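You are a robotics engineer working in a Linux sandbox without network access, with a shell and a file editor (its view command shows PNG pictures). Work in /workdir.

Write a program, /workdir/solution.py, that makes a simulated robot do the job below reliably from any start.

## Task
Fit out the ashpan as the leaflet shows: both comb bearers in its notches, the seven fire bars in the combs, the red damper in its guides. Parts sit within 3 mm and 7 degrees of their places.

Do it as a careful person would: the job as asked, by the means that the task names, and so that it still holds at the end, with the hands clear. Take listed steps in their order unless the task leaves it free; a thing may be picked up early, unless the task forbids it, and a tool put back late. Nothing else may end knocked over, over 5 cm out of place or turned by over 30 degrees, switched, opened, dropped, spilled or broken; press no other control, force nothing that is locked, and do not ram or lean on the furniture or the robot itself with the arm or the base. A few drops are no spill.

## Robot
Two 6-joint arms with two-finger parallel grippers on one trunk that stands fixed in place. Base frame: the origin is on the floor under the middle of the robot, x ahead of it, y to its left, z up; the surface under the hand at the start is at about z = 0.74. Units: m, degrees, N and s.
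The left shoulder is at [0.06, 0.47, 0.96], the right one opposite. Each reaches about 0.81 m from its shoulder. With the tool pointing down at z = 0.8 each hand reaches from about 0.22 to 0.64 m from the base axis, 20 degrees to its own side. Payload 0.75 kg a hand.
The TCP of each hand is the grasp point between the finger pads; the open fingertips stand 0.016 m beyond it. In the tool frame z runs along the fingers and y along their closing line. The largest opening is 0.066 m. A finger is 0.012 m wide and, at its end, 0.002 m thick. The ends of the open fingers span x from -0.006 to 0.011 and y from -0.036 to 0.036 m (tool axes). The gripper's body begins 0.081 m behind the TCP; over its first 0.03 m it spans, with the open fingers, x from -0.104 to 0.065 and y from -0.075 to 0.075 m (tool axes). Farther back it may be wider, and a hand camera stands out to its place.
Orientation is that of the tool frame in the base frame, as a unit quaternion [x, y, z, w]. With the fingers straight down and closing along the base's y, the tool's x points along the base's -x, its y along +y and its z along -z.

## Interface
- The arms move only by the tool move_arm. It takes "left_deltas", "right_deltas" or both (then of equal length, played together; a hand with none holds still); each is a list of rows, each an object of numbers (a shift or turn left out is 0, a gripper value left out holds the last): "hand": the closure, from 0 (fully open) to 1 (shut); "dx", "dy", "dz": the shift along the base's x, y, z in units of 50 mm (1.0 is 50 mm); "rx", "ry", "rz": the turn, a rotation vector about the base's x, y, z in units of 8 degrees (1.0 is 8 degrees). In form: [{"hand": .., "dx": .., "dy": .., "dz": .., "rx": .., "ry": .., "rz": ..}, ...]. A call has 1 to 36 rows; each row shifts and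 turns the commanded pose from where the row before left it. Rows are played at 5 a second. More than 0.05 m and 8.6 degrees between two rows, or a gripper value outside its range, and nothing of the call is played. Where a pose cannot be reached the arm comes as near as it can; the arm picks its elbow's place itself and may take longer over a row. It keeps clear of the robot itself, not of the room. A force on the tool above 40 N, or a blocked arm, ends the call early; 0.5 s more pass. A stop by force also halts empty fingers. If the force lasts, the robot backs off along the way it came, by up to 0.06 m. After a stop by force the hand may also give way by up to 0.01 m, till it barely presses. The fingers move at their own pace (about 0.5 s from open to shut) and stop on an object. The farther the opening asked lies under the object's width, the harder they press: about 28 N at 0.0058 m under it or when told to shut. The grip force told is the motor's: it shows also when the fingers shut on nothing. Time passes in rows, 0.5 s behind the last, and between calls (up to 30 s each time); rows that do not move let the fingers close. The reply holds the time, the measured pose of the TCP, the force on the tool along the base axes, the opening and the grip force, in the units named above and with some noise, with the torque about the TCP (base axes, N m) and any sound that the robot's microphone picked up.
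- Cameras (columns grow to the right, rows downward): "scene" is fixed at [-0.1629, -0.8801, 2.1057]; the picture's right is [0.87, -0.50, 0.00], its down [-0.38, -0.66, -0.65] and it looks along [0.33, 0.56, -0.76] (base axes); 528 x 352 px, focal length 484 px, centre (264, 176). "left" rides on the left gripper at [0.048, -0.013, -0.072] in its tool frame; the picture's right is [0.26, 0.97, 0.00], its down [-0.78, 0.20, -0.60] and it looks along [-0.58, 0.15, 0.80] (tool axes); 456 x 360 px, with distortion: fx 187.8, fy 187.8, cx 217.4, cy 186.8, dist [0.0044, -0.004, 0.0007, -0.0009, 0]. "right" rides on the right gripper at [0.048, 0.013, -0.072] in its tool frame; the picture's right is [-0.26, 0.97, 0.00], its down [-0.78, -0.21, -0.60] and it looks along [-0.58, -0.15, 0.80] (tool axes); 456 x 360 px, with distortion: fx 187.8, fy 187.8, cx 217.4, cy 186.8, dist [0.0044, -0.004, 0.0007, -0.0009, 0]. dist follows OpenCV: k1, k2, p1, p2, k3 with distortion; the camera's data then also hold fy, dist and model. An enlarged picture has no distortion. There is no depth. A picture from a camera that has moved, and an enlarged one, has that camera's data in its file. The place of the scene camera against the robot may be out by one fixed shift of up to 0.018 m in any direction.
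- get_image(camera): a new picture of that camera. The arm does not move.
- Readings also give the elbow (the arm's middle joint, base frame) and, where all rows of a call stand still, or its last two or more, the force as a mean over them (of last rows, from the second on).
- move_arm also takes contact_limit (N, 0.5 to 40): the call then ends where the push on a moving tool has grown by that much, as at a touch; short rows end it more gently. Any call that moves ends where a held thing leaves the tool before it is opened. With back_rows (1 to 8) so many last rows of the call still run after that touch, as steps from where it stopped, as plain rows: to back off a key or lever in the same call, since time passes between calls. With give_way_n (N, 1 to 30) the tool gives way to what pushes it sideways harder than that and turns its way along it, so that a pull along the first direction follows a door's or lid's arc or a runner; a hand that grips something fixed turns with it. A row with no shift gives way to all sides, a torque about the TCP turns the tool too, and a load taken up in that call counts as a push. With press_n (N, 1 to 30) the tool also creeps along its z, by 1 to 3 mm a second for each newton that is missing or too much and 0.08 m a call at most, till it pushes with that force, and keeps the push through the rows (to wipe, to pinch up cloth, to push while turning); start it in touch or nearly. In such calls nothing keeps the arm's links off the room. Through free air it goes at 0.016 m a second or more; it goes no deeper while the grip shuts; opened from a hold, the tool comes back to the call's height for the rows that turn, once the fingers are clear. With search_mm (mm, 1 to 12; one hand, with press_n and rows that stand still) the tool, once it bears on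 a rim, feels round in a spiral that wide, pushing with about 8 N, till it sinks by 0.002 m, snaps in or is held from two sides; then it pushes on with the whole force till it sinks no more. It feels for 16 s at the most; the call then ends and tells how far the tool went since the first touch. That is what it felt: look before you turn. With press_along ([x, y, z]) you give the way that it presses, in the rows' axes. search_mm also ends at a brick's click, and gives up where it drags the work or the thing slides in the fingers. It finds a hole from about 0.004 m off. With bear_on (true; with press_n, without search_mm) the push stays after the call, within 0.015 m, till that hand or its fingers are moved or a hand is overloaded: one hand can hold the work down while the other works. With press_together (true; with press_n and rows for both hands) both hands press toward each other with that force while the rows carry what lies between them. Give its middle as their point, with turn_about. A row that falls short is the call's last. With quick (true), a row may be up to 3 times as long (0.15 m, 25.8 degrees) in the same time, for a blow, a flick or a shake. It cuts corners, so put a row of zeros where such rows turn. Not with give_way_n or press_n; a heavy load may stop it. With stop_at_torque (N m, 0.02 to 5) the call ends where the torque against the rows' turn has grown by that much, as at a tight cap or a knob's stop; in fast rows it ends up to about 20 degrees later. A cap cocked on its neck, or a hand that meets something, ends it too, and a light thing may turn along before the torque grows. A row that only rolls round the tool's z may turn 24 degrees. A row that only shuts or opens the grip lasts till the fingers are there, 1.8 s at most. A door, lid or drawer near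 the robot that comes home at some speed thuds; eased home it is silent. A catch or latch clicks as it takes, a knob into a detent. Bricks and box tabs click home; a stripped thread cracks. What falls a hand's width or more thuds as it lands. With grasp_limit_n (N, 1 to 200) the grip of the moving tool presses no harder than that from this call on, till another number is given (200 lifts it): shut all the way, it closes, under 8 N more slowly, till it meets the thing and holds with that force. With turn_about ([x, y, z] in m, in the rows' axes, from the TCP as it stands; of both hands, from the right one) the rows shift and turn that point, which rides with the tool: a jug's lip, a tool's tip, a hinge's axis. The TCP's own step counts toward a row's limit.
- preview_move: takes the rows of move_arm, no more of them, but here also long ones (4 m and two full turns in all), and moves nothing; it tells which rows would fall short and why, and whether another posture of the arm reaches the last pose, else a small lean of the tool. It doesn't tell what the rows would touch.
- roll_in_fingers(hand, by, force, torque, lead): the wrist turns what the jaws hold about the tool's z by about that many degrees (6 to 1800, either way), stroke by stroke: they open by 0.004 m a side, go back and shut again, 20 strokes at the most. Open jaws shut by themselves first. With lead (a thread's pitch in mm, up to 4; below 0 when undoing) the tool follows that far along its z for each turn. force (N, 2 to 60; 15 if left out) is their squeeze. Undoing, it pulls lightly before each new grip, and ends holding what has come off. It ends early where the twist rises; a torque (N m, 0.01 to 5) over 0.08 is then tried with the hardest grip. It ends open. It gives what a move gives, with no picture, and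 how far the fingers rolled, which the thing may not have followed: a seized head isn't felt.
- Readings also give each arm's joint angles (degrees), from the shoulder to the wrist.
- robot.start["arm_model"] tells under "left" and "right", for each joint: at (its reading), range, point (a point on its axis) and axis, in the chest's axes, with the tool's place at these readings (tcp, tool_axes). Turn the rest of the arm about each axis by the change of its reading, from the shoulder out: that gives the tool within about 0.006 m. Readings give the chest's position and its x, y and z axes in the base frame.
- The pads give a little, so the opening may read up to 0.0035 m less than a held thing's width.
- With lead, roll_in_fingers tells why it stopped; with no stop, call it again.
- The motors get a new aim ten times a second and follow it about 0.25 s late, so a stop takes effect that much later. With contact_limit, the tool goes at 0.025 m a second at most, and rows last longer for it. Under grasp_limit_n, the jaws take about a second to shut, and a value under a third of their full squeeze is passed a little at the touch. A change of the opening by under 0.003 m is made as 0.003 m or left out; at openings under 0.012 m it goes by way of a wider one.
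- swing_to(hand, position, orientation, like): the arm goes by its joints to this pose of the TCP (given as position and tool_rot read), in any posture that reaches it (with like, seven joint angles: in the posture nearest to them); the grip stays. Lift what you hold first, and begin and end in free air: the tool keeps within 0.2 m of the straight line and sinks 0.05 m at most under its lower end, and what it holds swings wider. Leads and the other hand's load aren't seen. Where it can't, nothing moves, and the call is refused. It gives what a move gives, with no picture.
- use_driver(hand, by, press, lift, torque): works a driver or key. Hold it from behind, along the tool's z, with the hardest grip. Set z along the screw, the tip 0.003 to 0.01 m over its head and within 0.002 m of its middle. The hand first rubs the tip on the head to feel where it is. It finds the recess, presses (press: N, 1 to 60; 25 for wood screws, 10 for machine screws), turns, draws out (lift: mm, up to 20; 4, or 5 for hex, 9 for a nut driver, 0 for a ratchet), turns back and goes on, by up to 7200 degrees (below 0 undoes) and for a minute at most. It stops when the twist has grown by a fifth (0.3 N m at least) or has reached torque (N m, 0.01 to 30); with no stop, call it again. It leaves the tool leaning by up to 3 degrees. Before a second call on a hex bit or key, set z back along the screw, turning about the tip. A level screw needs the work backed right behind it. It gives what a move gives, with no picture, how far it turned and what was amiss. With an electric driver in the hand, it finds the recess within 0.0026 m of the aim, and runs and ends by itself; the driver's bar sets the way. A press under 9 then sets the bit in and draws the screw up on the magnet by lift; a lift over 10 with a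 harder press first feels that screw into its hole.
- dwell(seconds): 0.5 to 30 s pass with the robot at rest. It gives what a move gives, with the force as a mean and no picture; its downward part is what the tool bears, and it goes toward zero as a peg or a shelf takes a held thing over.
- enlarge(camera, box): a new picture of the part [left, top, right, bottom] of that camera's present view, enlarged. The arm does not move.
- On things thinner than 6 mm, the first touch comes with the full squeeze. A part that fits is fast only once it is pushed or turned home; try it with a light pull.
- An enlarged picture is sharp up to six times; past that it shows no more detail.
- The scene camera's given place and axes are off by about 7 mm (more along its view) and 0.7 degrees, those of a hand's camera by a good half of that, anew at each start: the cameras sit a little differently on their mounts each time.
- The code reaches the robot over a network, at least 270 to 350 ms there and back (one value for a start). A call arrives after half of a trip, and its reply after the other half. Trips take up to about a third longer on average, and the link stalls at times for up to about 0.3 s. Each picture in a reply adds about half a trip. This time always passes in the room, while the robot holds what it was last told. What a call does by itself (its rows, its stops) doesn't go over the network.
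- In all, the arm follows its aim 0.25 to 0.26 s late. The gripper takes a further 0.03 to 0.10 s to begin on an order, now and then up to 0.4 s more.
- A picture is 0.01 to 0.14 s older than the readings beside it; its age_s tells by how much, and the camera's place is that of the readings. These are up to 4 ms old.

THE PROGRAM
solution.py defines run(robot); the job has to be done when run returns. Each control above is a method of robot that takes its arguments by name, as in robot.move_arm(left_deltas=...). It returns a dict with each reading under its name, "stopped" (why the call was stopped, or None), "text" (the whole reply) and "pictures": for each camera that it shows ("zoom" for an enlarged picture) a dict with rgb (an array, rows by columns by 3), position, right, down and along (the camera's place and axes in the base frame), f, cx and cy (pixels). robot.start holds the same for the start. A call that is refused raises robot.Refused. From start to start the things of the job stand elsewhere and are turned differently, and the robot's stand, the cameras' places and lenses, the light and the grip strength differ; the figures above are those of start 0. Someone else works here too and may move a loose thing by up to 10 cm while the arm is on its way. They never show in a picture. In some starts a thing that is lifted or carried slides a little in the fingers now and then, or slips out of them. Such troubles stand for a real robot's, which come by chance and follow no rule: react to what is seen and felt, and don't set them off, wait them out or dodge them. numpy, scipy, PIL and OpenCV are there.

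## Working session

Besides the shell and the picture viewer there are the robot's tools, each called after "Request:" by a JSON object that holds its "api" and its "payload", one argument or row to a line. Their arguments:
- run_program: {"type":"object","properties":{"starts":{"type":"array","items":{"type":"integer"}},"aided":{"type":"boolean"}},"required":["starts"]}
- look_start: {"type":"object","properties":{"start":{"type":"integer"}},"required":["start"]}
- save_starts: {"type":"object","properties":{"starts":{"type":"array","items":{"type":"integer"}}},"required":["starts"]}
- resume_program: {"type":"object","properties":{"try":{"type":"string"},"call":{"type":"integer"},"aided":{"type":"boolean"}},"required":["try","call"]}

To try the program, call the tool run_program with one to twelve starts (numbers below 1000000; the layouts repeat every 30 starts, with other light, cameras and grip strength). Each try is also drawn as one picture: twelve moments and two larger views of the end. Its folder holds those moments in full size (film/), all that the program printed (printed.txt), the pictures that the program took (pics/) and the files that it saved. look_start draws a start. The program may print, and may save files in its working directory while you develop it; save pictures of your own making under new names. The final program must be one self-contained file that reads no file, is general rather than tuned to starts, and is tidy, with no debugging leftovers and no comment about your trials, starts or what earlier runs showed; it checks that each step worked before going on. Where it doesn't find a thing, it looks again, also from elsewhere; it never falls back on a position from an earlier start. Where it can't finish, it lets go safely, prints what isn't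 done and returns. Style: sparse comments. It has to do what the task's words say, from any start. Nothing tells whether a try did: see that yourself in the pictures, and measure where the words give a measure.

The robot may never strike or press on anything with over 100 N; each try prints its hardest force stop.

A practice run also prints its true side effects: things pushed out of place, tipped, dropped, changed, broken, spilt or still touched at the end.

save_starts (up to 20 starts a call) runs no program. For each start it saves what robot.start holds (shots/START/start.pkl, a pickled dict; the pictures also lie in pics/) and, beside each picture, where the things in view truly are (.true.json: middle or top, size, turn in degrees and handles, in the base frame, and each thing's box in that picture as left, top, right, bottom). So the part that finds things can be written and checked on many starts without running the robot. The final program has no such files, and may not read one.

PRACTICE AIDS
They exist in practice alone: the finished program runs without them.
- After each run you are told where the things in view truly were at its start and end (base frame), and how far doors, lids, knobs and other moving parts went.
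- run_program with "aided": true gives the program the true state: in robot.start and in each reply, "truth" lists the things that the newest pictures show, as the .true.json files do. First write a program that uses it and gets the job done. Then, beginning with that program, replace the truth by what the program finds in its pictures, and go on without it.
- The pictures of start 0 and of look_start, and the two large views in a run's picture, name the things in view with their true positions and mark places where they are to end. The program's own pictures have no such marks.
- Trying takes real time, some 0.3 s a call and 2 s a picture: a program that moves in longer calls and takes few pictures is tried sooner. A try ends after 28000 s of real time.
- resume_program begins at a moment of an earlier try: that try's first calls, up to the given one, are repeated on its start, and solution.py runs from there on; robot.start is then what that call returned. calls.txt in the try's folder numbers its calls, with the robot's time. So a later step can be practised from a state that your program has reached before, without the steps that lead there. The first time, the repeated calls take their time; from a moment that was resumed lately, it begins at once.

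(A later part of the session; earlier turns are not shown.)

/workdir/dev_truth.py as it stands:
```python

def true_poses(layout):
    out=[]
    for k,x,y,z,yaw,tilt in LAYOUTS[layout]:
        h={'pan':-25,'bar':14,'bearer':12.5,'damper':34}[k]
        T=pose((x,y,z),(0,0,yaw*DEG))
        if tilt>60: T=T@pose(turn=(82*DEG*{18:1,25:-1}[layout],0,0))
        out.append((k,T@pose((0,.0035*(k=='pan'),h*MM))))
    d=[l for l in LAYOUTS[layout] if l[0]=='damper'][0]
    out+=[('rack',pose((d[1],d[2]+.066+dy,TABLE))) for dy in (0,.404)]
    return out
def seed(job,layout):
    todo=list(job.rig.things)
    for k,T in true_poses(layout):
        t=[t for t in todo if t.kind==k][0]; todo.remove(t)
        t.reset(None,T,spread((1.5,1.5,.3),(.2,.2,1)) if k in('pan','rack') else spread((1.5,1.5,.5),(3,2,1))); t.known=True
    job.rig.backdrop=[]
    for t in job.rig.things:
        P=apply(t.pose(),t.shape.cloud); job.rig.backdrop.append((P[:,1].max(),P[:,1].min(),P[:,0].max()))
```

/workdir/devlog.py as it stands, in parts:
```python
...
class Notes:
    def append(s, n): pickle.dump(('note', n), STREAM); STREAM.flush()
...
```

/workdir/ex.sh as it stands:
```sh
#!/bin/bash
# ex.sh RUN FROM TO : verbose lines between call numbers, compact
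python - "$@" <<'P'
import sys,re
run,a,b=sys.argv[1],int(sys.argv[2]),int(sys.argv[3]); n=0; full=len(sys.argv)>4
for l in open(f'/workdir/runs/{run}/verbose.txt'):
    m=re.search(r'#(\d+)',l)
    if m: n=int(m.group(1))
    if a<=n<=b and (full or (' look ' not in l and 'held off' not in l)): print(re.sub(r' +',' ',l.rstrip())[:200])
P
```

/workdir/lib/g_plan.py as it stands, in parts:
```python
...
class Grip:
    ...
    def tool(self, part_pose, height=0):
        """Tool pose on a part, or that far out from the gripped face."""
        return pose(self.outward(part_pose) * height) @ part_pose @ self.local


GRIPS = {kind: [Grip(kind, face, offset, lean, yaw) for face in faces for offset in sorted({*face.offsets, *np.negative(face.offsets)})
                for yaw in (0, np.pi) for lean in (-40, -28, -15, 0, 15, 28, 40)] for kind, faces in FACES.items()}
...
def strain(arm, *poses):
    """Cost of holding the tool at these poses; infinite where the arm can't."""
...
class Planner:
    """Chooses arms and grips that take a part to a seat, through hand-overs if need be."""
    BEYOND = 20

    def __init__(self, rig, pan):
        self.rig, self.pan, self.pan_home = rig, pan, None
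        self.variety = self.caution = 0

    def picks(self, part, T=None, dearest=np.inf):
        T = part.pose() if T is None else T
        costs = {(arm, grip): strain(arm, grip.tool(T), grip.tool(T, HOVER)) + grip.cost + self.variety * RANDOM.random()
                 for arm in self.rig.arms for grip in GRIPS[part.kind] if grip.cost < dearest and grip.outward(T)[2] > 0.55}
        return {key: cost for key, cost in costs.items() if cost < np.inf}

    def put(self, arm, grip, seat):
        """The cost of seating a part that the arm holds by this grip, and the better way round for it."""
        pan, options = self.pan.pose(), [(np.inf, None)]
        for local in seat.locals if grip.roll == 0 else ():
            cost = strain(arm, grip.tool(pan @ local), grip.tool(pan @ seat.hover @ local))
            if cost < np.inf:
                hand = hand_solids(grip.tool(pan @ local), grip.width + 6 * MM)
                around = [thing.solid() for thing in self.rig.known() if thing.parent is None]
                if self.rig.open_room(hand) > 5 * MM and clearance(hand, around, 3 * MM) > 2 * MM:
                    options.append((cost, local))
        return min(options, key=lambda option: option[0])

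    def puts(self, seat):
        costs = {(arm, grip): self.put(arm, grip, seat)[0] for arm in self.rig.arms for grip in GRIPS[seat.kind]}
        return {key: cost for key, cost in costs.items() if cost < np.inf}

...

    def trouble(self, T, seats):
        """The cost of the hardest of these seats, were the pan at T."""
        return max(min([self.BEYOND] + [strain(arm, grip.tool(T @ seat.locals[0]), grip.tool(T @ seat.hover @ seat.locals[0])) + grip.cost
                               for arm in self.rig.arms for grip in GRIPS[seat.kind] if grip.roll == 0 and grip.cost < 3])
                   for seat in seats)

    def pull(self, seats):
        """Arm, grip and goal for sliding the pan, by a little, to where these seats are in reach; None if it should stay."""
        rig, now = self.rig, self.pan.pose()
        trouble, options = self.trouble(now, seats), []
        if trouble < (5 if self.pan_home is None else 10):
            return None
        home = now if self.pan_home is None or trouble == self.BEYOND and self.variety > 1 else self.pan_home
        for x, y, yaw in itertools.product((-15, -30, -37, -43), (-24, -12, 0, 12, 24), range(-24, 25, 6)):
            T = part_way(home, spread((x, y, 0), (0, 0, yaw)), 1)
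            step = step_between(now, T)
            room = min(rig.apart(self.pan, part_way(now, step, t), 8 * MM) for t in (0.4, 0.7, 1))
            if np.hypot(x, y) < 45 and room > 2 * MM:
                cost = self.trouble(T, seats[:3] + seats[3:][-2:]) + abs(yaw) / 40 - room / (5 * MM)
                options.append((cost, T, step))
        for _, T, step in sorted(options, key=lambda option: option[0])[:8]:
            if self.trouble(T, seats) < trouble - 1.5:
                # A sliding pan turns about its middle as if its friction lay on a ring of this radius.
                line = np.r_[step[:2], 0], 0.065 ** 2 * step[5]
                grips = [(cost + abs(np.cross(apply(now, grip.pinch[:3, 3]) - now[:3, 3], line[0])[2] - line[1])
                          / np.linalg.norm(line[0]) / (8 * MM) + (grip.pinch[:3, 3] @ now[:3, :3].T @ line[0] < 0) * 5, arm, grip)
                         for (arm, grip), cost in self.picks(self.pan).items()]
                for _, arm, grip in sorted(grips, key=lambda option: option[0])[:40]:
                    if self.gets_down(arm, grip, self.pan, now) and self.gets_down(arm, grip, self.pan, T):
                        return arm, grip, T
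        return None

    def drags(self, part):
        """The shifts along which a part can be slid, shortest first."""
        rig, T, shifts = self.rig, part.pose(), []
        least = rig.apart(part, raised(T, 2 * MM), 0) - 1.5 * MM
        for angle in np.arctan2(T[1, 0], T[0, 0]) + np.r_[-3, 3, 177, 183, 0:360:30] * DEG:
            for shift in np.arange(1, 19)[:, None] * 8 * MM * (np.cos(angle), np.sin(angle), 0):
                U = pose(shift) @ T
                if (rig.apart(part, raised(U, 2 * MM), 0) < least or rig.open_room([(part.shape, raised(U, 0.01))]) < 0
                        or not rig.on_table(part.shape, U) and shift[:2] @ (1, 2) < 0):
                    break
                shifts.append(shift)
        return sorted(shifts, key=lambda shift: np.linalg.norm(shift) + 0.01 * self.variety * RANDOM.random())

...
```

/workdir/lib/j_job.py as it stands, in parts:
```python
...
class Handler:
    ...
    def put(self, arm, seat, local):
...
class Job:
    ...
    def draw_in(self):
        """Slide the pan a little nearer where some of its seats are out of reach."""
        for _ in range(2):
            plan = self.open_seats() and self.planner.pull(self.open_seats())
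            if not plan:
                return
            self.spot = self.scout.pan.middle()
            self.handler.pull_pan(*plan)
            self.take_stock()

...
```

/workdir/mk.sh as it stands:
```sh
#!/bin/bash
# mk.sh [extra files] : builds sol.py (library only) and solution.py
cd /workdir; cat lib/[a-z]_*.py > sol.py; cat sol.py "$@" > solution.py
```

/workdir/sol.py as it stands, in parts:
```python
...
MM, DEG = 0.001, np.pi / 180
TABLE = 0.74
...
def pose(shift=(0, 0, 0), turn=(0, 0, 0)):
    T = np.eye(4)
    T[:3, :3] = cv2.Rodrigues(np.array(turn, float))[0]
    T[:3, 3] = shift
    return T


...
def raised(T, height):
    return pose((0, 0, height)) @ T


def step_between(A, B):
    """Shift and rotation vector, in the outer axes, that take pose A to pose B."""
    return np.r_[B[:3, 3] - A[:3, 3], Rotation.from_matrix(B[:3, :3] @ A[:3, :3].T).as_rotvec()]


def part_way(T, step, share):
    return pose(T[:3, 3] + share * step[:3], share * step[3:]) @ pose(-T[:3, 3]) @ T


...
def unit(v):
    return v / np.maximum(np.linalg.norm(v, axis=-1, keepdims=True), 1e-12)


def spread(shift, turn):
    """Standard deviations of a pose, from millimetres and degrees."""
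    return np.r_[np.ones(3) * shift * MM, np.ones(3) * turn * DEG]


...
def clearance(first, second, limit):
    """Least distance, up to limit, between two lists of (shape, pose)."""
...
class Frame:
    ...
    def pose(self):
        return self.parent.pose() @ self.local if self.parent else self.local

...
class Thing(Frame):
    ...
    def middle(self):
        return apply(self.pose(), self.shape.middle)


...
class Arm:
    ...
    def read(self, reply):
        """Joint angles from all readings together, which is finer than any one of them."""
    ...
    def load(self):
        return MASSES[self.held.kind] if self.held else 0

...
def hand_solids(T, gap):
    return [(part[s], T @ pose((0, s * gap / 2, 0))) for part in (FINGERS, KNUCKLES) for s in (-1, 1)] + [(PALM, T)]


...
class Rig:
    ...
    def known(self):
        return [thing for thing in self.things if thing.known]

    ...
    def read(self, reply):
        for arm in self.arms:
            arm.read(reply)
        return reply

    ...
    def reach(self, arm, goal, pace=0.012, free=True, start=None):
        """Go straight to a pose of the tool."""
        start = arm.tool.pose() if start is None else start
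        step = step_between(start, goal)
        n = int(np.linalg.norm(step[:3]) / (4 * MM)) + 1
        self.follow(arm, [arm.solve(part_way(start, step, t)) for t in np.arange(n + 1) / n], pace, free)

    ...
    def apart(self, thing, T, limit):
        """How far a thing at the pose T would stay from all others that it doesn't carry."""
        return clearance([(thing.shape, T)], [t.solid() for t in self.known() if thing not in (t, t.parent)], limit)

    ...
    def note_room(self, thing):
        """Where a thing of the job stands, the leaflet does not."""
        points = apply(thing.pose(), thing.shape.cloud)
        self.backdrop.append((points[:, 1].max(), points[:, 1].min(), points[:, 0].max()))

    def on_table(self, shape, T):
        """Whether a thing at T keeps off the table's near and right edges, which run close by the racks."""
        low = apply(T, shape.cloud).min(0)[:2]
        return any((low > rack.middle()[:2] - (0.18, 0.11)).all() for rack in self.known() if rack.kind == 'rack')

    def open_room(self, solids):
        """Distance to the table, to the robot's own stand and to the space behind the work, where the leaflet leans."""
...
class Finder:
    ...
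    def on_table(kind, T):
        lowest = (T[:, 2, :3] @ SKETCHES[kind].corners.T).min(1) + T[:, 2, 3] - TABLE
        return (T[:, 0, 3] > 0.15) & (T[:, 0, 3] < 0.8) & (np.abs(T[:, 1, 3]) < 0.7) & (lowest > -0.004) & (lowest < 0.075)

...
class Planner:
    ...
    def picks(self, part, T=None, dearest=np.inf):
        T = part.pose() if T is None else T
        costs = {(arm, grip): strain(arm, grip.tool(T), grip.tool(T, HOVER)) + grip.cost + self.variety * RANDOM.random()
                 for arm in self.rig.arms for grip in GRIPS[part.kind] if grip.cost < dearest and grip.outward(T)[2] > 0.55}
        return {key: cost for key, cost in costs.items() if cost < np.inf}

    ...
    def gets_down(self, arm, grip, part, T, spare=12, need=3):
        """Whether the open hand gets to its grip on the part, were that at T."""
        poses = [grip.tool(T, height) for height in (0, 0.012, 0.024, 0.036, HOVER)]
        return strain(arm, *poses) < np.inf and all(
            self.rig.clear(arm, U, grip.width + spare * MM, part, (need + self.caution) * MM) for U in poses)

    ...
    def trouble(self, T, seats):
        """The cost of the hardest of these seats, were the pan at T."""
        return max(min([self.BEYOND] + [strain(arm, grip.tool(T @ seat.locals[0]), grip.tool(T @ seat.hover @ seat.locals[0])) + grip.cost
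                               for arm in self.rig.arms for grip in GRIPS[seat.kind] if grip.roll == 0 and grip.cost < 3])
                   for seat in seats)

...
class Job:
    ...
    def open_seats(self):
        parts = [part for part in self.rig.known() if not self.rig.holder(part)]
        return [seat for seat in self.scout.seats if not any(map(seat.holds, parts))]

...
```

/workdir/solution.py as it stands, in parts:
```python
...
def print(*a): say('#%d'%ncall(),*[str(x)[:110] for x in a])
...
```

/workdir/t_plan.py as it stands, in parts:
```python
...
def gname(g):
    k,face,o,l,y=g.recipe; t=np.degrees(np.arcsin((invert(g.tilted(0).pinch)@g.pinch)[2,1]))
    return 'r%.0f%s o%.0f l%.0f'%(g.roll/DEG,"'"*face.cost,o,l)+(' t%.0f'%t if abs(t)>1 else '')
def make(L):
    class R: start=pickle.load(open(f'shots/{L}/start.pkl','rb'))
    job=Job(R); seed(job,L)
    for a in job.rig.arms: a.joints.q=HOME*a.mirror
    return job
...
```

```bash
cd /workdir; ./mk.sh >/dev/null; cp solution.py /workdir/plain_028.py; cat > t_pull.py <<'P'
import sol as S, state, numpy as np, itertools, time
from sol import *
np.set_printoptions(precision=2,suppress=True,linewidth=200)
job=state.load('028_start490848',93,S); pl=job.planner; rig=job.rig; pan=pl.pan
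print(pan.pose()[:3,3], rig.backdrop)
seats=job.open_seats(); now=pan.pose()
print([round(pl.trouble(now,[s]),1) for s in seats])
for x,y,yaw in [(-43,0,0),(-43,24,24),(-43,12,24),(-60,40,0),(-60,40,24),(-80,45,24),(-100,50,24),(-100,50,0),(-80,45,0)]:
    T=part_way(now,spread((x,y,0),(0,0,yaw)),1)
    print(x,y,yaw,[round(pl.trouble(T,[s]),1) for s in seats],rig.apart(pan,T,.02))
P=pl.picks(pan); print(len(P))
for (arm,g),c in sorted(P.items(),key=lambda kv:kv[1])[:15]:
    print(arm.side,g.recipe[1].swivel,g.recipe[2:],round(c,1),pl.gets_down(arm,g,pan,now))
P
python3 t_pull.py
```

```text
[ 0.58 -0.    0.74] [(np.float64(0.09314778728213396), np.float64(-0.10765625999545042), np.float64(0.6642505210529919)), (np.float64(-0.2364520783398126), np.float64(-0.24481012214913747), np.float64(0.531996186294885)), (np.float64(-0.20344294331125662), np.float64(-0.21188973707470413), np.float64(0.5320601122561723)), (np.float64(0.30972656975567525), np.float64(0.27923002844516853), np.float64(0.46100159419363207)), (np.float64(-0.1358553775726994), np.float64(-0.14804964732460524), np.float64(0.5291691837744472)), (np.float64(-0.16872381787054974), np.float64(-0.18082310906363108), np.float64(0.5291987371750144)), (np.float64(0.1368044237861057), np.float64(0.12470593153361692), np.float64(0.5291507564300479)), (np.float64(0.16987959613363496), np.float64(0.1576991592153078), np.float64(0.5291834481341979)), (np.float64(0.2028571408904922), np.float64(0.19075302971723748), np.float64(0.5292340671088152)), (np.float64(0.23583571213909388), np.float64(0.22379411737239613), np.float64(0.5292110374431073)), (np.float64(-0.272141555095527), np.float64(-0.27535904323602733), np.float64(0.5011004554808064)), (np.float64(0.2794157687926486), np.float64(0.11872346245366673), np.float64(0.5204214535030842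)), (np.float64(-0.12594381405091026), np.float64(-0.2861011142172648), np.float64(0.5200717399055242))]
[np.float64(1.3), np.float64(1.9), np.float64(1.8), np.float64(2.8), 20, 20, 20, 20, 20, np.float64(0.7)]
-43 0 0 [np.float64(0.7), np.float64(0.8), np.float64(0.6), np.float64(0.9), np.float64(1.6), np.float64(2.7), 20, 20, 20, np.float64(0.5)] 0.016919502487918153
-43 24 24 [np.float64(1.7), np.float64(1.1), np.float64(1.0), np.float64(0.9), np.float64(0.9), np.float64(0.9), np.float64(1.0), np.float64(1.2), np.float64(1.7), np.float64(2.0)] 0.002138197012896359
-43 12 24 [np.float64(1.6), np.float64(1.4), np.float64(1.2), np.float64(1.1), np.float64(1.0), np.float64(1.1), np.float64(1.3), np.float64(1.7), np.float64(2.2), np.float64(2.4)] 0.009889664593851363
-60 40 0 [np.float64(1.0), np.float64(0.4), np.float64(0.4), np.float64(0.4), np.float64(0.5), np.float64(0.7), np.float64(1.2), np.float64(2.5), 20, np.float64(0.5)] -0.001249908123415272
-60 40 24 [np.float64(1.5), np.float64(0.5), np.float64(0.9), np.float64(0.7), np.float64(0.7), np.float64(0.6), np.float64(0.6), np.float64(0.7), np.float64(0.8), np.float64(1.5)] -0.001285535385488104
-80 45 24 [np.float64(1.1), np.float64(0.4), np.float64(1.0), np.float64(0.8), np.float64(0.7), np.float64(0.6), np.float64(0.5), np.float64(0.5), np.float64(0.6), np.float64(1.1)] -0.0012839411086127683
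-100 50 24 [np.float64(0.9), np.float64(0.3), np.float64(1.0), np.float64(0.9), np.float64(0.7), np.float64(0.6), np.float64(0.5), np.float64(0.5), np.float64(0.5), np.float64(0.8)] -0.004848351427164063
-100 50 0 [np.float64(0.7), np.float64(0.2), np.float64(0.2), np.float64(0.2), np.float64(0.3), np.float64(0.4), np.float64(0.5), np.float64(0.6), np.float64(0.9), np.float64(0.5)] -0.0032168953886495765
-80 45 0 [np.float64(0.8), np.float64(0.3), np.float64(0.3), np.float64(0.3), np.float64(0.4), np.float64(0.5), np.float64(0.7), np.float64(1.0), np.float64(2.1), np.float64(0.5)] -0.0027771149644675495
132
right 180 (np.int64(-24), 28, 0) 0.7 True
right 180 (np.int64(-36), 28, 0) 0.7 True
right 180 (np.int64(-12), 28, 0) 0.7 True
left 90 (np.int64(-36), 28, 0) 0.8 True
left 90 (np.int64(-48), 28, 0) 0.8 True
left 0 (np.int64(-36), 28, 3.141592653589793) 0.8 True
left 90 (np.int64(-24), 28, 0) 0.8 True
left 0 (np.int64(-24), 28, 3.141592653589793) 0.8 True
right 90 (np.int64(-36), 28, 3.141592653589793) 0.8 True
right 180 (0, 28, 0) 0.9 True
right 90 (np.int64(-24), 28, 3.141592653589793) 0.9 True
right 90 (np.int64(-48), 28, 3.141592653589793) 0.9 True
left 0 (np.int64(-12), 28, 3.141592653589793) 0.9 True
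right 180 (np.int64(-36), 15, 0) 0.9 True
left 90 (np.int64(-12), 28, 0) 0.9 True
```

View /workdir/runs/028_start490848/film.png

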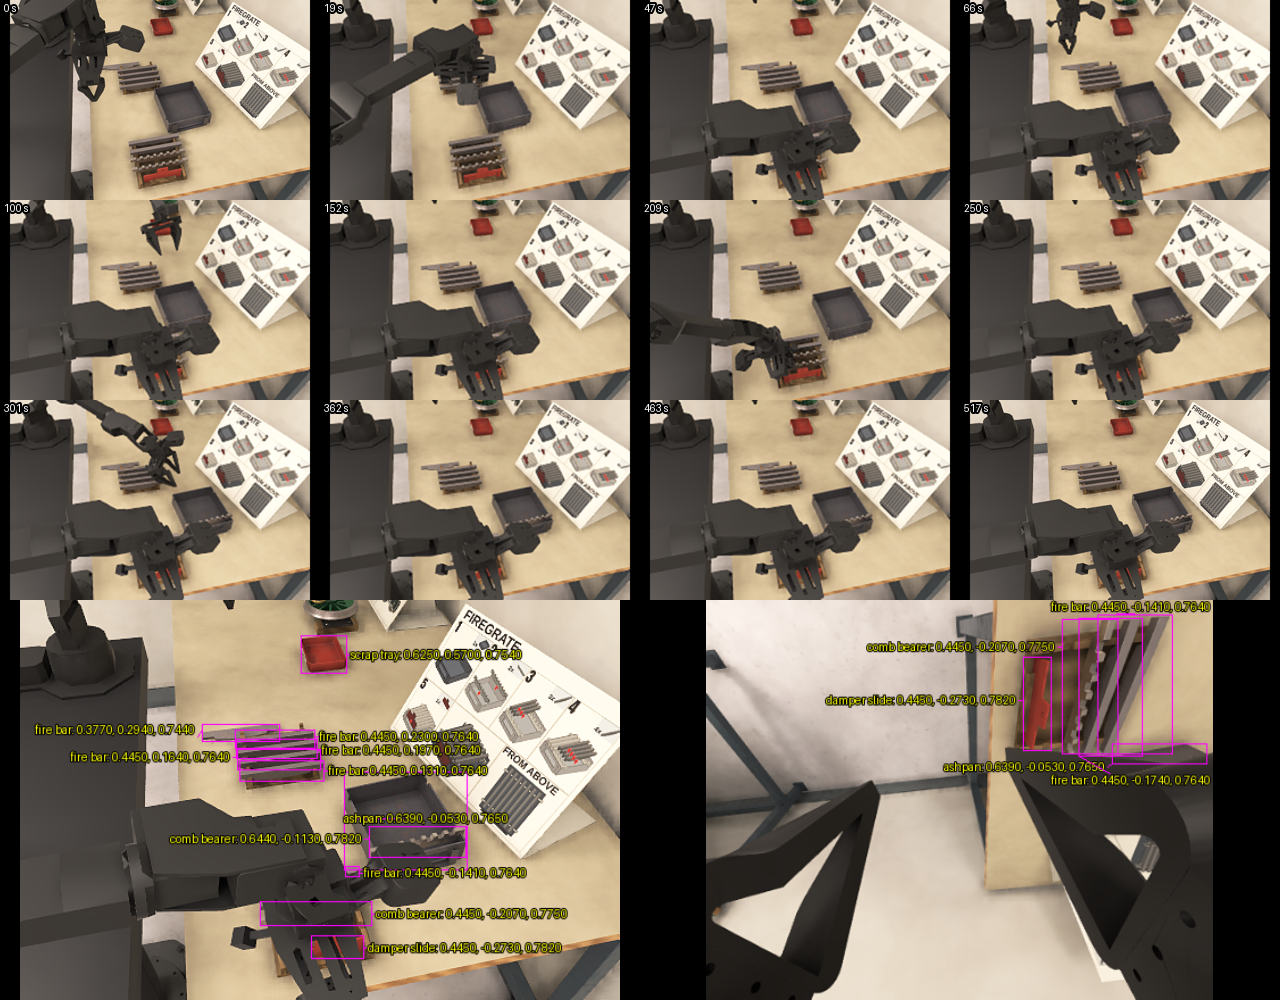

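```bash
cd /workdir; cat runs/028_start103148/printed.txt; ./ex.sh 028_start103148 76 112 | cut -c1-200; echo ...; ./ex.sh 028_start103148 200 250 | cut -c1-200
```

```text
PULL #77 left r0 o36 l15 [-43.   0.  -6.]
PULL #111 left r0 o24 l28 [-3.7  -8.41 -2.6 ]
#212 Looking again: something is in the way of the bearer
PULL #250 left r0 o-24 l-15 [ 1.95 -6.32 -8.24]
#542 All parts are in their places.
 ways [28713. 17852.]
 adopt 1500 bar5 [ 445. -122. 764.] [ 0. 0. -180.]
 adopt 1500 bea3 [ 446. -187. 775.] [0. 0. 0.]
 adopt 1500 bar6 [325. 34. 754.] [ 0. 0. -87.]
 adopt 1500 bar7 [443. 316. 764.] [0. 0. 0.]
 adopt 1500 bar8 [444. 250. 764.] [ 0. 0. 180.]
 adopt 1500 bar9 [442. 184. 764.] [0. 0. 1.]
 adopt 1500 bar10 [444. 217. 765.] [0. 0. 0.]
 adopt 1500 dam12 [ 446. -221. 782.] [ 0. 0. -180.]
 adopt 1500 bea4 [ 517. -247. 752.] [ 0. 0. -5.]
 adopt 1500 rac1 [ 445. -155. 754.] [ 0. 0. -180.]
 adopt 1500 rac2 [443. 251. 754.] [0. 0. 0.]
 review bar5:0.75 bea3:0.64 bar6:0.87 bar7:0.83 bar8:0.85 bar9:0.82 bar10:0.85 dam12:0.66 bea4:0.61 rac1:0.55 rac2:0.52
 adopt 800 bar11 [638. 364. 754.] [ 0. 0. -160.]
 review bar11:0.80
 searched; missing [] cpu 89 mem 469
 stock pan0 [555. 40. 765.] [ 0. -0. 68.]
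!! PULL #77 left r0 o36 l15 [-43. 0. -6.]
 #79 gap l 30.0 -> 30.1 0.1 t 151.5
 #82 gap l 14.8 -> 14.9 0.2 t 157.2
 #83 reach l z 75.1 miss [-2.53 1.87 -1.1 ] F [ 0.4 -0.7 0.7] gap 14.9
 #84 reach l z 75.1 miss [-1.6 2.08 -1.94] F [-3.8 4.8 0.6] gap 14.9
 #85 reach l z 75.1 miss [-1.06 1.48 -2.46] F [-4.2 4.6 0.9] gap 14.9
 #86 reach l z 55.1 miss [-1.87 1.93 -2.96] F [-4.1 3. 1.5] gap 14.9
 #87 reach l z 55.1 miss [ 0.31 0.21 -1.12] F [ 1. -0.3 -1.1] gap 14.9
 #88 gap l 0.0 -> 2.9 31.4 t 166.2
 #89 reach l z 54.2 miss [13.01 8.17 0.24] F [ 8.9 -5. 0.2] gap 2.9
 #90 reach l z 54.2 miss [16.1 12.96 0.06] F [ 9. -2.4 0.1] gap 2.9
 #91 reach l z 54.2 miss [19.07 15.92 0.16] F [4.5 4.8 3.1] gap 2.9
 #92 reach l z 54.4 miss [-0.15 0.17 0.08] F [-0.4 0.2 -0.3] gap 2.9
 #93 gap l 14.8 -> 14.8 0.0 t 176.7
 #94 reach l z 114.4 miss [-0.79 1.23 -2.94] F [ 0.4 1.2 -2.4] gap 14.8
 pulled; off goal [ 4.19 7.92 -0.06 -0.09 -0.03 2.45]
BACK_OFF #94 left
BACK_OFF #94 right
 #95 gap l 66.0 -> 65.9 0.0 t 180.0
 review pan0:0.79 bea3:nan bea4:nan bar5:0.70 bar6:nan bar7:nan bar8:0.80 bar9:0.90 bar10:0.89 bar11:0.78 dam12:nan
 searched; missing [] cpu 100 mem 469
 stock pan0 [516. 48. 765.] [ 0. -0. 65.]
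!! PULL #111 left r0 o24 l28 [-3.7 -8.41 -2.6 ]
...
 #200 reach l z 44.7 miss [-1.21 0.8 -1.35] F [-0.7 -0.3 1. ] gap 20.0
 #201 reach l z 24.7 miss [ 0.68 -0.61 0.58] F [-1.6 3.9 1.3] gap 20.0
 #202 gap l 0.0 -> 7.7 30.9 t 401.7
 #203 reach l z 85.6 miss [ 0.11 1.79 -6.32] F [ 1. 0.4 -4.2] gap 7.7
 held [ 1.13 -0.07 -0.79 0.8 -0.39 0.21] doubt [0.16 0.15 0.18 0.32 0.14 0.11]
PUT #204 comb bearer 2 left
 watch (array([ 0.3 , -0.74, -0.61]), np.float64(0.32))
 held [ 1.08 -0.02 -0.65 -0.57 -0.43 0.07] doubt [0.14 0.12 0.17 0.23 0.12 0.09]
 to seat [ 1.76 -0.65 50.19 -1.53 0.11 0.12]
 #209 reach l z 67.3 miss [0.72 0.66 2.1 ] F [-3.8 3.5 -0.6] gap 7.7
 held [ 1.05 -0.03 -0.85 -0.74 -0.4 0.06] doubt [0.13 0.11 0.16 0.23 0.12 0.09]
 to seat [ 0.81 -0.89 14.74 -0.59 0.07 -0.06]
 #212 reach l z 55.5 miss [ 2.32 -1. 9.22] F [-6.1 6.3 7.1] gap 7.7
!! #212 Looking again: something is in the way of the bearer
BACK_OFF #212 left
 #213 reach l z 124.7 miss [-0.33 0.35 -1.89] F [ 1.7 -1.3 -3.5] gap 7.7
BACK_OFF #213 right
 #225 gap r 66.0 -> 66.1 0.1 t 446.5
 review pan0:0.83 bea3:0.69 bea4:0.72 bar5:0.76 bar6:0.86 bar7:nan bar8:0.87 bar9:0.89 bar10:0.89 bar11:0.82 dam12:nan
 searched; missing [] cpu 127 mem 469
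 stock pan0 [516. 46. 765.] [-0. -0. 65.]
PUT #234 comb bearer 2 left
 watch (array([ 0.29, -0.73, -0.61]), np.float64(0.32))
 held [ 1.11 -0.01 -0.55 0.06 -0.62 0.12] doubt [0.14 0.1 0.17 0.24 0.12 0.09]
 to seat [-0.16 -1.22 51.57 -0.33 0.09 0.13]
 #240 reach l z 67.1 miss [ 0.59 -0.06 -1.42] F [ 0.8 -0.4 -1.3] gap 7.7
 held [ 1.06 -0.01 -1.37 -0.88 -0.8 0.02] doubt [0.13 0.11 0.17 0.22 0.13 0.09]
 to seat [-0.4 -0.77 10.96 -1.22 -0.1 -0.12]
 #243 reach l z 55.9 miss [0.39 0.22 0.22] F [-5. 2.1 -1. ] gap 7.7
 held [ 1.34 0.01 -0.97 -0.51 -0.54 0.07] doubt [0.13 0.11 0.16 0.24 0.12 0.09]
 to seat [ 0.53 -0.76 1.82 0.2 0.53 0.05]
 #246 gap l 13.7 -> 13.9 0.1 t 482.3
 #247 reach l z 116.4 miss [-0.15 -0.57 0.86] F [-0.5 0. -1.6] gap 13.9
 #248 gap l 40.0 -> 39.8 0.1 t 485.4
 SEATED comb bearer 2 [ 0.68 -0.69 0.39 -2.12 -0.11 0.14] doubt [0.14 0.15 0.17 0.41 0.12 0.1 ]
!! PULL #250 left r0 o-24 l-15 [ 1.95 -6.32 -8.24]
```

```bash
cd /workdir; cp -r lib old028_lib; python3 - <<'P'
s=open('lib/g_plan.py').read()
a=s.index("    def put(self, arm, grip, seat):"); b=s.index("    def puts(self, seat):")
s=s[:a]+'''    def put(self, arm, grip, seat, pan=None):
        """The cost of seating a part that the arm holds by this grip, and the better way round for it."""
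        pan, options = self.pan.pose() if pan is None else pan, [(np.inf, None)]
        for local in seat.locals if grip.roll == 0 else ():
            cost = strain(arm, grip.tool(pan @ local), grip.tool(pan @ seat.hover @ local))
            if cost < np.inf:
                hand = hand_solids(grip.tool(pan @ local), grip.width + 6 * MM)
                around = [(t.shape, pan if t is self.pan else t.pose()) for t in self.rig.known() if t.parent is None]
                if self.rig.open_room(hand) > 5 * MM and clearance(hand, around, 3 * MM) > 2 * MM:
                    options.append((cost, local))
        return min(options, key=lambda option: option[0])

'''+s[b:]
a=s.index("    def trouble(self, T, seats):"); b=s.index("    def drags(self, part):")
s=s[:a]+'''    def trouble(self, T, seats):
        """The cost of the hardest of these seats, were the pan at T."""
        worst = 0
        for seat in seats:
            places = T @ seat.locals[0], T @ seat.hover @ seat.locals[0]
            costs = {(arm, grip): strain(arm, *map(grip.tool, places)) + grip.cost
                     for arm in self.rig.arms for grip in GRIPS[seat.kind] if grip.roll == 0 and grip.cost < 3}
            best = next((key for key in sorted(costs, key=costs.get) if self.put(*key, seat, T)[0] < np.inf), None)
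            if best is None or costs[best] == np.inf:
                return self.BEYOND
            worst = max(worst, costs[best])
        return worst

    def leeway(self, A, B):
        """How clear of other things the pan stays while it slides from pose A to pose B."""
        step = step_between(A, B)
        n = int(np.linalg.norm(step[:3]) / 0.02) + 2
        return min(self.rig.apart(self.pan, part_way(A, step, t), 8 * MM) for t in np.arange(1, n + 1) / n)

    def berths(self, shifts, seats):
        """Free places for the pan, shifted and turned from its own place, the best for these seats first."""
        rig, options = self.rig, []
        for x, y, yaw in shifts:
            T = part_way(self.pan.pose() if self.pan_home is None else self.pan_home, spread((x, y, 0), (0, 0, yaw)), 1)
            room = min(rig.apart(self.pan, T, 8 * MM), rig.open_room([(self.pan.shape, raised(T, 0.01))]))
            if room > 2 * MM and rig.on_table(self.pan.shape, T):
                cost = self.trouble(T, seats[:3] + seats[3:][-2:]) + abs(yaw) / 40 - room / (5 * MM)
                options.append((cost + max(0, np.hypot(x, y) - 45) / 30, T))
        return [T for _, T in sorted(options, key=lambda option: option[0])]

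    def haul(self, T):
        """Arm, grip and goal for sliding the pan straight to the pose T, or None."""
        now = self.pan.pose()
        step = step_between(now, T)
        way, length = unit(step[:3]), np.linalg.norm(step[:3])
        costs = self.picks(self.pan)
        for arm, grip in costs:
            # A sliding pan turns about its middle as if its friction lay on a ring of 65 mm.
            lever = now[:3, :3] @ grip.pinch[:3, 3]
            costs[arm, grip] += abs(np.cross(lever, way)[2] - 0.065 ** 2 * step[5] / length) / (8 * MM) + 5 * (lever @ way < 0)
        return next(((*key, T) for key in sorted(costs, key=costs.get)[:40]
                     if self.gets_down(*key, self.pan, now) and self.gets_down(*key, self.pan, T)), None)

    def pull(self, seats):
        """The next slide that brings these seats into reach, far only where none nearby does; None if there is no need."""
        now = self.pan.pose()
        trouble = self.trouble(now, seats)
        if trouble < (5 if self.pan_home is None else 10):
            return None
        for shifts in (self.NEAR, self.FAR) if trouble == self.BEYOND else (self.NEAR,):
            for T in self.berths(shifts, seats)[:12]:
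                if self.trouble(T, seats) < trouble - 1.5:
                    for x, y, yaw in ((1, 1, 1), (0, 1, 0), (1, 0, 0), (0, 1, 1), (1, 0, 1)):
                        via = part_way(now, step_between(now, T) * (x, y, 0, 0, 0, yaw), 1)
                        if np.linalg.norm((via - now)[:3, 3]) > 8 * MM and min(self.leeway(now, via), self.leeway(via, T)) > 2 * MM:
                            plan = self.haul(via)
                            if plan:
                                return plan
        return None

'''+s[b:]
s=s.replace('''    BEYOND = 20
''','''    BEYOND = 20
    # Shifts (mm) and turns (degrees) to try for the pan.
    NEAR = [s for s in itertools.product((-15, -30, -37, -43), range(-24, 25, 12), range(-24, 25, 6)) if np.hypot(*s[:2]) < 45]
    FAR = list(itertools.product(range(-140, 61, 20), range(-80, 81, 20), (-24, 0, 24)))
''')
open('lib/g_plan.py','w').write(s)
s=open('lib/j_job.py').read()
s=s.replace('''        """Slide the pan a little nearer where some of its seats are out of reach."""
        for _ in range(2):''','''        """Slide the pan nearer where some of its seats are out of reach."""
        for _ in range(4):''')
open('lib/j_job.py','w').write(s)
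P
./mk.sh; cat > t_pull2.py <<'P'
from t_plan import *
cases=eval(sys.argv[1])
for L,seedn in cases:
    job=make(L); pl=job.planner; pan=pl.pan; rig=job.rig; D=np.random.default_rng(seedn+100*L); t0=time.time()
    if isinstance(seedn,int) and seedn>0:
        for _ in range(500):
            d=unit(np.r_[D.normal(size=2),0])*D.uniform(.055,.1); c=pan.middle(); yaw=D.normal()*10*DEG
            T=pose(c+d,(0,0,yaw))@pose(-c)@pan.pose()
            if rig.apart(pan,T,.01)>.004 and rig.on_table(pan.shape,T) and c[0]+d[0]<.66: pan.local=T; rig.note_room(pan); break
        else: print(L,'no move'); continue
    out=['at %s yaw %.0f tr %.1f'%((pan.pose()[:2,3]/MM).round(),np.degrees(np.arctan2(pan.pose()[1,0],pan.pose()[0,0])),pl.trouble(pan.pose(),job.scout.seats))]
    for i in range(4):
        p=pl.pull(job.scout.seats)
        if not p: break
        out.append('PULL %s %s sw%d %s'%(p[0].side[0],gname(p[1]),p[1].recipe[1].swivel,(step_between(pl.pan.pose(),p[2])/spread(1,1))[[0,1,5]].round()))
        if pl.pan_home is None: pl.pan_home=pan.pose()
        pan.local=p[2]
    tr=pl.trouble(pan.pose(),job.scout.seats)
    print(L,seedn,'%.0fs'%(time.time()-t0),' | '.join(out),'-> %.1f'%tr,'FAIL' if tr==20 else '',flush=True)
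P
(python3 t_pull2.py "[(8,0),(18,0),(13,0),(11,0)]+[(18,k) for k in range(1,7)]" > /tmp/p1.txt &  python3 t_pull2.py "[(8,k) for k in range(1,7)]+[(10,k) for k in range(1,4)]+[(5,1),(5,2)]" > /tmp/p2.txt; wait); cat /tmp/p1.txt /tmp/p2.txt
```

```text
8 0 8s at [553.  37.] yaw 68 tr 20.0 | PULL l r0 o36 l15 sw0 [-43.   0.  -6.] -> 2.9 
18 0 7s at [576.  -5.] yaw 5 tr 20.0 | PULL l r0 o-48 l28 sw90 [-43.  12.  18.] -> 2.5 
13 0 0s at [488.  -2.] yaw 21 tr 1.1 -> 1.1 
11 0 0s at [504.  44.] yaw -79 tr 1.6 -> 1.6 
18 1 13s at [612. -88.] yaw 12 tr 20.0 | PULL r r0 o-24 l28 sw180 [ 0. 80.  0.] | PULL l r0 o-24 l28 sw90 [-140.    0.    0.] -> 1.4 
18 2 20s at [646. -57.] yaw 12 tr 20.0 | PULL r r0 o-12 l-40 sw180 [-100.   60.   24.] -> 2.9 
18 3 19s at [634. -14.] yaw 3 tr 20.0 | PULL l r0 o-36 l40 sw0 [-100.   20.   24.] -> 2.3 
18 4 18s at [638. -45.] yaw 14 tr 20.0 | PULL r r0 o-12 l-40 sw180 [-80.  40.  24.] -> 3.9 
18 5 21s at [645.   4.] yaw 28 tr 20.0 | PULL l r0 o-48 l28 sw90 [-80.  20.   0.] -> 2.9 
18 6 5s at [525.  21.] yaw 1 tr 20.0 | PULL r r0 o-36 l15 sw180 [-37. -24. -18.] -> 1.3 
8 1 13s at [605.  64.] yaw 72 tr 20.0 | PULL l r0 o24 l28 sw0 [-140.  -20.   24.] -> 1.2 
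8 2 7s at [497.  34.] yaw 73 tr 20.0 | PULL l r0 o-48 l15 sw-90 [-37.  24.  24.] -> 0.8 
8 3 18s at [645.  15.] yaw 75 tr 20.0 | PULL r r0 o36 l-40 sw0 [-80.   0. -24.] -> 4.3 
8 4 14s at [610.  17.] yaw 88 tr 20.0 | PULL l r0 o-36 l28 sw0 [-100.   40.   24.] -> 2.3 
8 5 9s at [613.  20.] yaw 58 tr 20.0 | PULL l r0 o-24 l40 sw90 [-43. -12. -24.] -> 4.3 
8 6 18s at [628.  12.] yaw 60 tr 20.0 | PULL r r0 o-12 l40 sw0 [-80.   0.   0.] -> 3.9 
10 1 0s at [371.  47.] yaw 17 tr 0.5 -> 0.5 
10 2 0s at [383.  39.] yaw -1 tr 0.3 -> 0.3 
10 3 0s at [404.  56.] yaw 7 tr 0.4 -> 0.4 
5 1 0s at [432.  -0.] yaw -9 tr 0.6 -> 0.6 
5 2 2s at [272. -11.] yaw -9 tr 20.0 | PULL l r0 o-48 l15 sw-90 [40. 20.  0.] -> 0.2 
```

```bash
cd /workdir; python3 - <<'P'
s=open('lib/g_plan.py').read()
s=s.replace('''                     if self.gets_down(*key, self.pan, now) and self.gets_down(*key, self.pan, T)), None)''','''                     if all(self.gets_down(*key, self.pan, part_way(now, step, t)) for t in (0, 1, 0.5))), None)''')
s=s.replace("max(0, np.hypot(x, y) - 45) / 30","max(0, np.hypot(x, y) - 45) / 18")
open('lib/g_plan.py','w').write(s)
P
./mk.sh; (python3 t_pull2.py "[(L,k) for L in range(0,30,2) for k in range(1,5)]" > /tmp/p1.txt &  python3 t_pull2.py "[(L,k) for L in range(1,30,2) for k in range(1,5)]" > /tmp/p2.txt; wait); cat /tmp/p1.txt /tmp/p2.txt | grep -E "PULL|FAIL|no move" | cut -c1-170; cat /tmp/p1.txt /tmp/p2.txt | wc -l
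```

```text
0 1 3s at [320.  -4.] yaw -91 tr 20.0 | PULL r r0 o-36 l15 sw0 [ 40. -20.   0.] -> 0.3 
2 1 8s at [563. -20.] yaw -92 tr 20.0 | PULL r r0 o-24 l15 sw180 [-37.  12. -24.] -> 2.1 
2 2 6s at [575. -31.] yaw -88 tr 20.0 | PULL r r0 o-12 l28 sw180 [-43.  12. -24.] -> 2.5 
2 4 6s at [571.  18.] yaw -73 tr 20.0 | PULL r r0 o0 l28 sw180 [-37. -24.  12.] -> 2.7 
4 2 6s at [533. -46.] yaw 15 tr 20.0 | PULL r r0 o-36 l15 sw90 [-43. -12. -24.] -> 0.9 
4 3 6s at [515. -40.] yaw 5 tr 20.0 | PULL r r0 o-36 l15 sw90 [-43. -12. -12.] -> 0.7 
4 4 7s at [505. -44.] yaw 6 tr 20.0 | PULL r r0 o-24 l15 sw90 [-43. -12.  -6.] -> 0.8 
6 1 11s at [521.  42.] yaw -97 tr 20.0 | PULL l r0 o-36 l15 sw180 [-43.  12.  18.] -> 0.9 
6 2 7s at [522.  12.] yaw -92 tr 20.0 | PULL l r0 o-48 l15 sw90 [-37.  24.  18.] -> 0.9 
8 1 14s at [605.  64.] yaw 72 tr 20.0 | PULL l r0 o-48 l28 sw90 [-60. -40. -24.] -> 4.2 
8 2 8s at [497.  34.] yaw 73 tr 20.0 | PULL l r0 o-48 l15 sw-90 [-37.  24.  24.] -> 0.8 
8 3 18s at [645.  15.] yaw 75 tr 20.0 | PULL r r0 o36 l-40 sw0 [-80.   0. -24.] -> 4.3 
8 4 14s at [610.  17.] yaw 88 tr 20.0 | PULL l r0 o-36 l28 sw0 [-80.  40.  24.] -> 2.8 
10 4 2s at [251.  43.] yaw 3 tr 20.0 | PULL l r0 o0 l15 sw-90 [60.  0.  0.] -> 0.3 
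14 2 9s at [546. -13.] yaw 93 tr 20.0 | PULL r r0 o-48 l15 sw90 [-37. -24. -24.] -> 2.1 
14 4 10s at [513.  -1.] yaw 103 tr 20.0 | PULL l r0 o-48 l15 sw-90 [-43.  12.  12.] -> 0.7 
18 1 6s at [612. -88.] yaw 12 tr 20.0 | PULL r r0 o-24 l40 sw0 [-60.  80.  24.] -> 3.4 
18 2 17s at [646. -57.] yaw 12 tr 20.0 | PULL r r0 o-12 l-40 sw180 [-80.  60.  24.] -> 3.7 
18 3 17s at [634. -14.] yaw 3 tr 20.0 | PULL l r0 o-36 l40 sw90 [-80.  20.  24.] -> 3.1 
18 4 17s at [638. -45.] yaw 14 tr 20.0 | PULL r r0 o-12 l-40 sw180 [-80.  40.  24.] -> 3.9 
22 1 9s at [313.  53.] yaw -73 tr 20.0 | PULL l r0 o24 l15 sw0 [40.  0.  0.] -> 0.3 
22 3 10s at [321.  64.] yaw -96 tr 20.0 | PULL l r0 o-12 l15 sw0 [20.  0.  0.] -> 0.2 
24 1 4s at [297. 104.] yaw -179 tr 20.0 | PULL l r0 o0 l15 sw90 [40.  0.  0.] -> 0.2 
26 1 9s at [510.   1.] yaw -88 tr 20.0 | PULL l r0 o-36 l15 sw180 [-43.  12.  18.] -> 0.7 
28 1 3s at [504. -24.] yaw -89 tr 20.0 | PULL r r0 o-24 l15 sw180 [-43. -12.   0.] -> 1.2 
28 2 3s at [525. -26.] yaw -84 tr 20.0 | PULL r r0 o-24 l15 sw180 [-43. -12.  -6.] -> 2.0 
28 3 3s at [521. -25.] yaw -92 tr 20.0 | PULL r r0 o-24 l15 sw180 [-43. -12.   0.] -> 1.6 
1 2 6s at [323.  72.] yaw -97 tr 20.0 | PULL r r0 o-12 l15 sw-90 [-15. -24. -18.] -> 0.4 
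1 3 3s at [292.  56.] yaw -96 tr 20.0 | PULL l r0 o-12 l15 sw0 [40.  0.  0.] -> 0.2 
5 2 2s at [272. -11.] yaw -9 tr 20.0 | PULL l r0 o-48 l15 sw-90 [40. 20.  0.] -> 0.2 
5 3 2s at [284.   5.] yaw -21 tr 20.0 | PULL r r0 o48 l15 sw-90 [ 40. -20.  24.] -> 0.3 
9 2 7s at [519.  73.] yaw -94 tr 20.0 | PULL l r0 o0 l15 sw180 [-43.   0.   6.] -> 0.8 
11 1 19s at [588.  57.] yaw -73 tr 20.0 | PULL l r0 o-24 l28 sw180 [-60.   0.   0.] -> 3.0 
11 2 7s at [581.  38.] yaw -61 tr 20.0 | PULL l r0 o-48 l15 sw90 [-43.  12.   0.] -> 3.0 
11 3 10s at [562.  52.] yaw -75 tr 20.0 | PULL l r0 o-36 l15 sw180 [-43.   0.   6.] -> 2.4 
11 4 10s at [562.  58.] yaw -90 tr 20.0 | PULL l r0 o-12 l15 sw180 [-43. -12.  18.] -> 2.4 
13 1 2s at [553. -58.] yaw 20 tr 20.0 | PULL r r0 o-36 l28 sw0 [-37.  24.  18.] -> 3.5 
13 3 8s at [545. -17.] yaw 23 tr 20.0 | PULL l r0 o-36 l15 sw0 [-37.  24.   0.] -> 1.4 
15 2 10s at [543.  46.] yaw -101 tr 20.0 | PULL l r0 o-48 l15 sw90 [-30.  12.  24.] -> 2.3 
15 3 11s at [510. 111.] yaw -113 tr 20.0 | PULL l r0 o-24 l15 sw180 [-43.  12.  24.] -> 0.4 
15 4 13s at [527.  90.] yaw -127 tr 20.0 | PULL l r0 o-12 l-15 sw-90 [-37. -24. -24.] -> 1.3 
17 1 6s at [569.  28.] yaw -83 tr 20.0 | PULL l r0 o-12 l28 sw180 [-43. -12.  18.] -> 2.2 
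17 2 7s at [569.  15.] yaw -100 tr 20.0 | PULL l r0 o-36 l15 sw180 [-43.  12.  24.] -> 3.1 
19 1 10s at [532. 104.] yaw -95 tr 20.0 | PULL l r0 o-24 l15 sw180 [-43.  12.   6.] -> 0.7 
19 2 5s at [490.  63.] yaw -106 tr 20.0 | PULL l r0 o-36 l15 sw180 [-37.  24.  12.] -> 0.7 
19 4 7s at [512. 109.] yaw -106 tr 20.0 | PULL l r0 o-24 l15 sw180 [-43.  12.  12.] -> 0.6 
21 2 8s at [546.  43.] yaw -112 tr 20.0 | PULL l r0 o-48 l28 sw-90 [-43. -12.  -6.] -> 2.1 
21 4 10s at [554.  49.] yaw -99 tr 20.0 | PULL l r0 o-36 l15 sw180 [-43.  12.  24.] -> 2.3 
25 4 6s at [502.   2.] yaw 99 tr 20.0 | PULL l r0 o-36 l15 sw0 [-43.  12.   6.] -> 0.9 
27 1 8s at [580. -82.] yaw 83 tr 20.0 | PULL r r0 o-12 l15 sw0 [-43.  12. -12.] -> 3.4 
27 2 4s at [551.   0.] yaw 106 tr 20.0 | PULL r r0 o0 l28 sw0 [-37. -24.  18.] -> 2.3 
27 3 9s at [567. -77.] yaw 82 tr 20.0 | PULL r r0 o-12 l15 sw0 [-43.  12. -12.] -> 3.1 
27 4 9s at [549. -53.] yaw 93 tr 20.0 | PULL r r0 o-36 l15 sw0 [-43.   0. -24.] -> 2.3 
29 2 8s at [522.  58.] yaw -89 tr 20.0 | PULL l r0 o-24 l15 sw180 [-43.   0.  12.] -> 0.9 
120
```

```bash
cd /workdir; cat > t_pull3.py <<'P'
from t_plan import *
for L,(x,y,yaw) in ((19,(490,63,-106)),(8,(497,34,73)),(28,(504,-24,-89)),(22,(321,64,-96))):
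    job=make(L); pl=job.planner; pan=pl.pan; rig=job.rig
    pan.local=pose((x*MM,y*MM,TABLE),(0,0,yaw*DEG)); rig.note_room(pan); T=pan.pose()
    print(L,[round(pl.trouble(T,[s]),1) for s in job.scout.seats],[len(pl.puts(s)) for s in job.scout.seats])
    for seat in job.scout.seats:
        if pl.trouble(T,[seat])==20:
            places = T @ seat.locals[0], T @ seat.hover @ seat.locals[0]
            costs = {(arm, grip): strain(arm, *map(grip.tool, places)) + grip.cost for arm in rig.arms for grip in GRIPS[seat.kind] if grip.roll == 0}
            print(' ',seat.name,[(k[0].side[0],gname(k[1]),round(costs[k],1),round(pl.put(*k,seat)[0],1)) for k in sorted(costs,key=costs.get)[:5]])
P
python3 t_pull3.py | sed 's/np.float64//g'; python3 t_pull2.py "[(L,0) for L in range(30)]" | grep -E "PULL|FAIL"
```

```text
19 [(0.2), 20, (0.4), (0.4), (0.4), (0.4), (0.4), (0.5), (0.5), (0.2)] [214, 6, 70, 70, 70, 70, 66, 60, 74, 66]
  comb bearer 2 [('r', 'r0 o-21 l40', (4.2), inf), ('r', 'r0 o-32 l40', (5.1), inf), ('r', "r0' o-32 l40", (6.0), (1.4)), ('r', 'r0 o32 l-40', (7.9), (1.6)), ('r', "r0' o32 l-40", (8.7), (1.5))]
8 [(3.9), (0.3), (0.9), (0.6), (0.5), (0.5), (0.5), (0.5), (0.5), 20] [20, 236, 96, 70, 54, 60, 64, 68, 70, 0]
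  damper [('r', "r0' o-36 l40", (5.8), inf), ('r', "r0' o36 l-40", (8.5), inf), ('l', 'r0 o-8 l-40', (inf), inf), ('l', 'r0 o-8 l-28', (inf), inf), ('l', 'r0 o-8 l-15', (inf), inf)]
28 [(0.4), 20, (0.6), (0.9), (1.3), (0.8), (0.6), (0.5), (0.3), (0.2)] [244, 0, 60, 70, 70, 62, 56, 66, 70, 78]
  comb bearer 2 [('l', 'r0 o-32 l-40', (inf), inf), ('l', 'r0 o-32 l-28', (inf), inf), ('l', 'r0 o-32 l-15', (inf), inf), ('l', 'r0 o-32 l0', (inf), inf), ('l', 'r0 o-32 l15', (inf), inf)]
22 [(0.4), (0.2), (0.1), (0.1), (0.1), (0.2), (0.2), (0.2), (0.2), 20] [68, 252, 70, 70, 78, 106, 104, 96, 100, 0]
  damper [('l', 'r0 o0 l15', (0.1), inf), ('l', 'r0 o8 l15', (0.2), inf), ('l', 'r0 o-8 l15', (0.2), inf), ('l', 'r0 o0 l15', (0.3), inf), ('l', 'r0 o0 l28', (0.4), inf)]
8 0 6s at [553.  37.] yaw 68 tr 20.0 | PULL l r0 o36 l15 sw0 [-43.   0.  -6.] -> 2.9 
18 0 6s at [576.  -5.] yaw 5 tr 20.0 | PULL l r0 o-48 l28 sw90 [-43.  12.  18.] -> 2.5 
```

```bash
cd /workdir; ./mk.sh dev_hooks.py devlog.py; python3 -c "
for s in (490848,700008,700023,812358,812373,812348): print(s,s%30)"
```

```text
490848 18
700008 18
700023 3
812358 18
812373 3
812348 8
```

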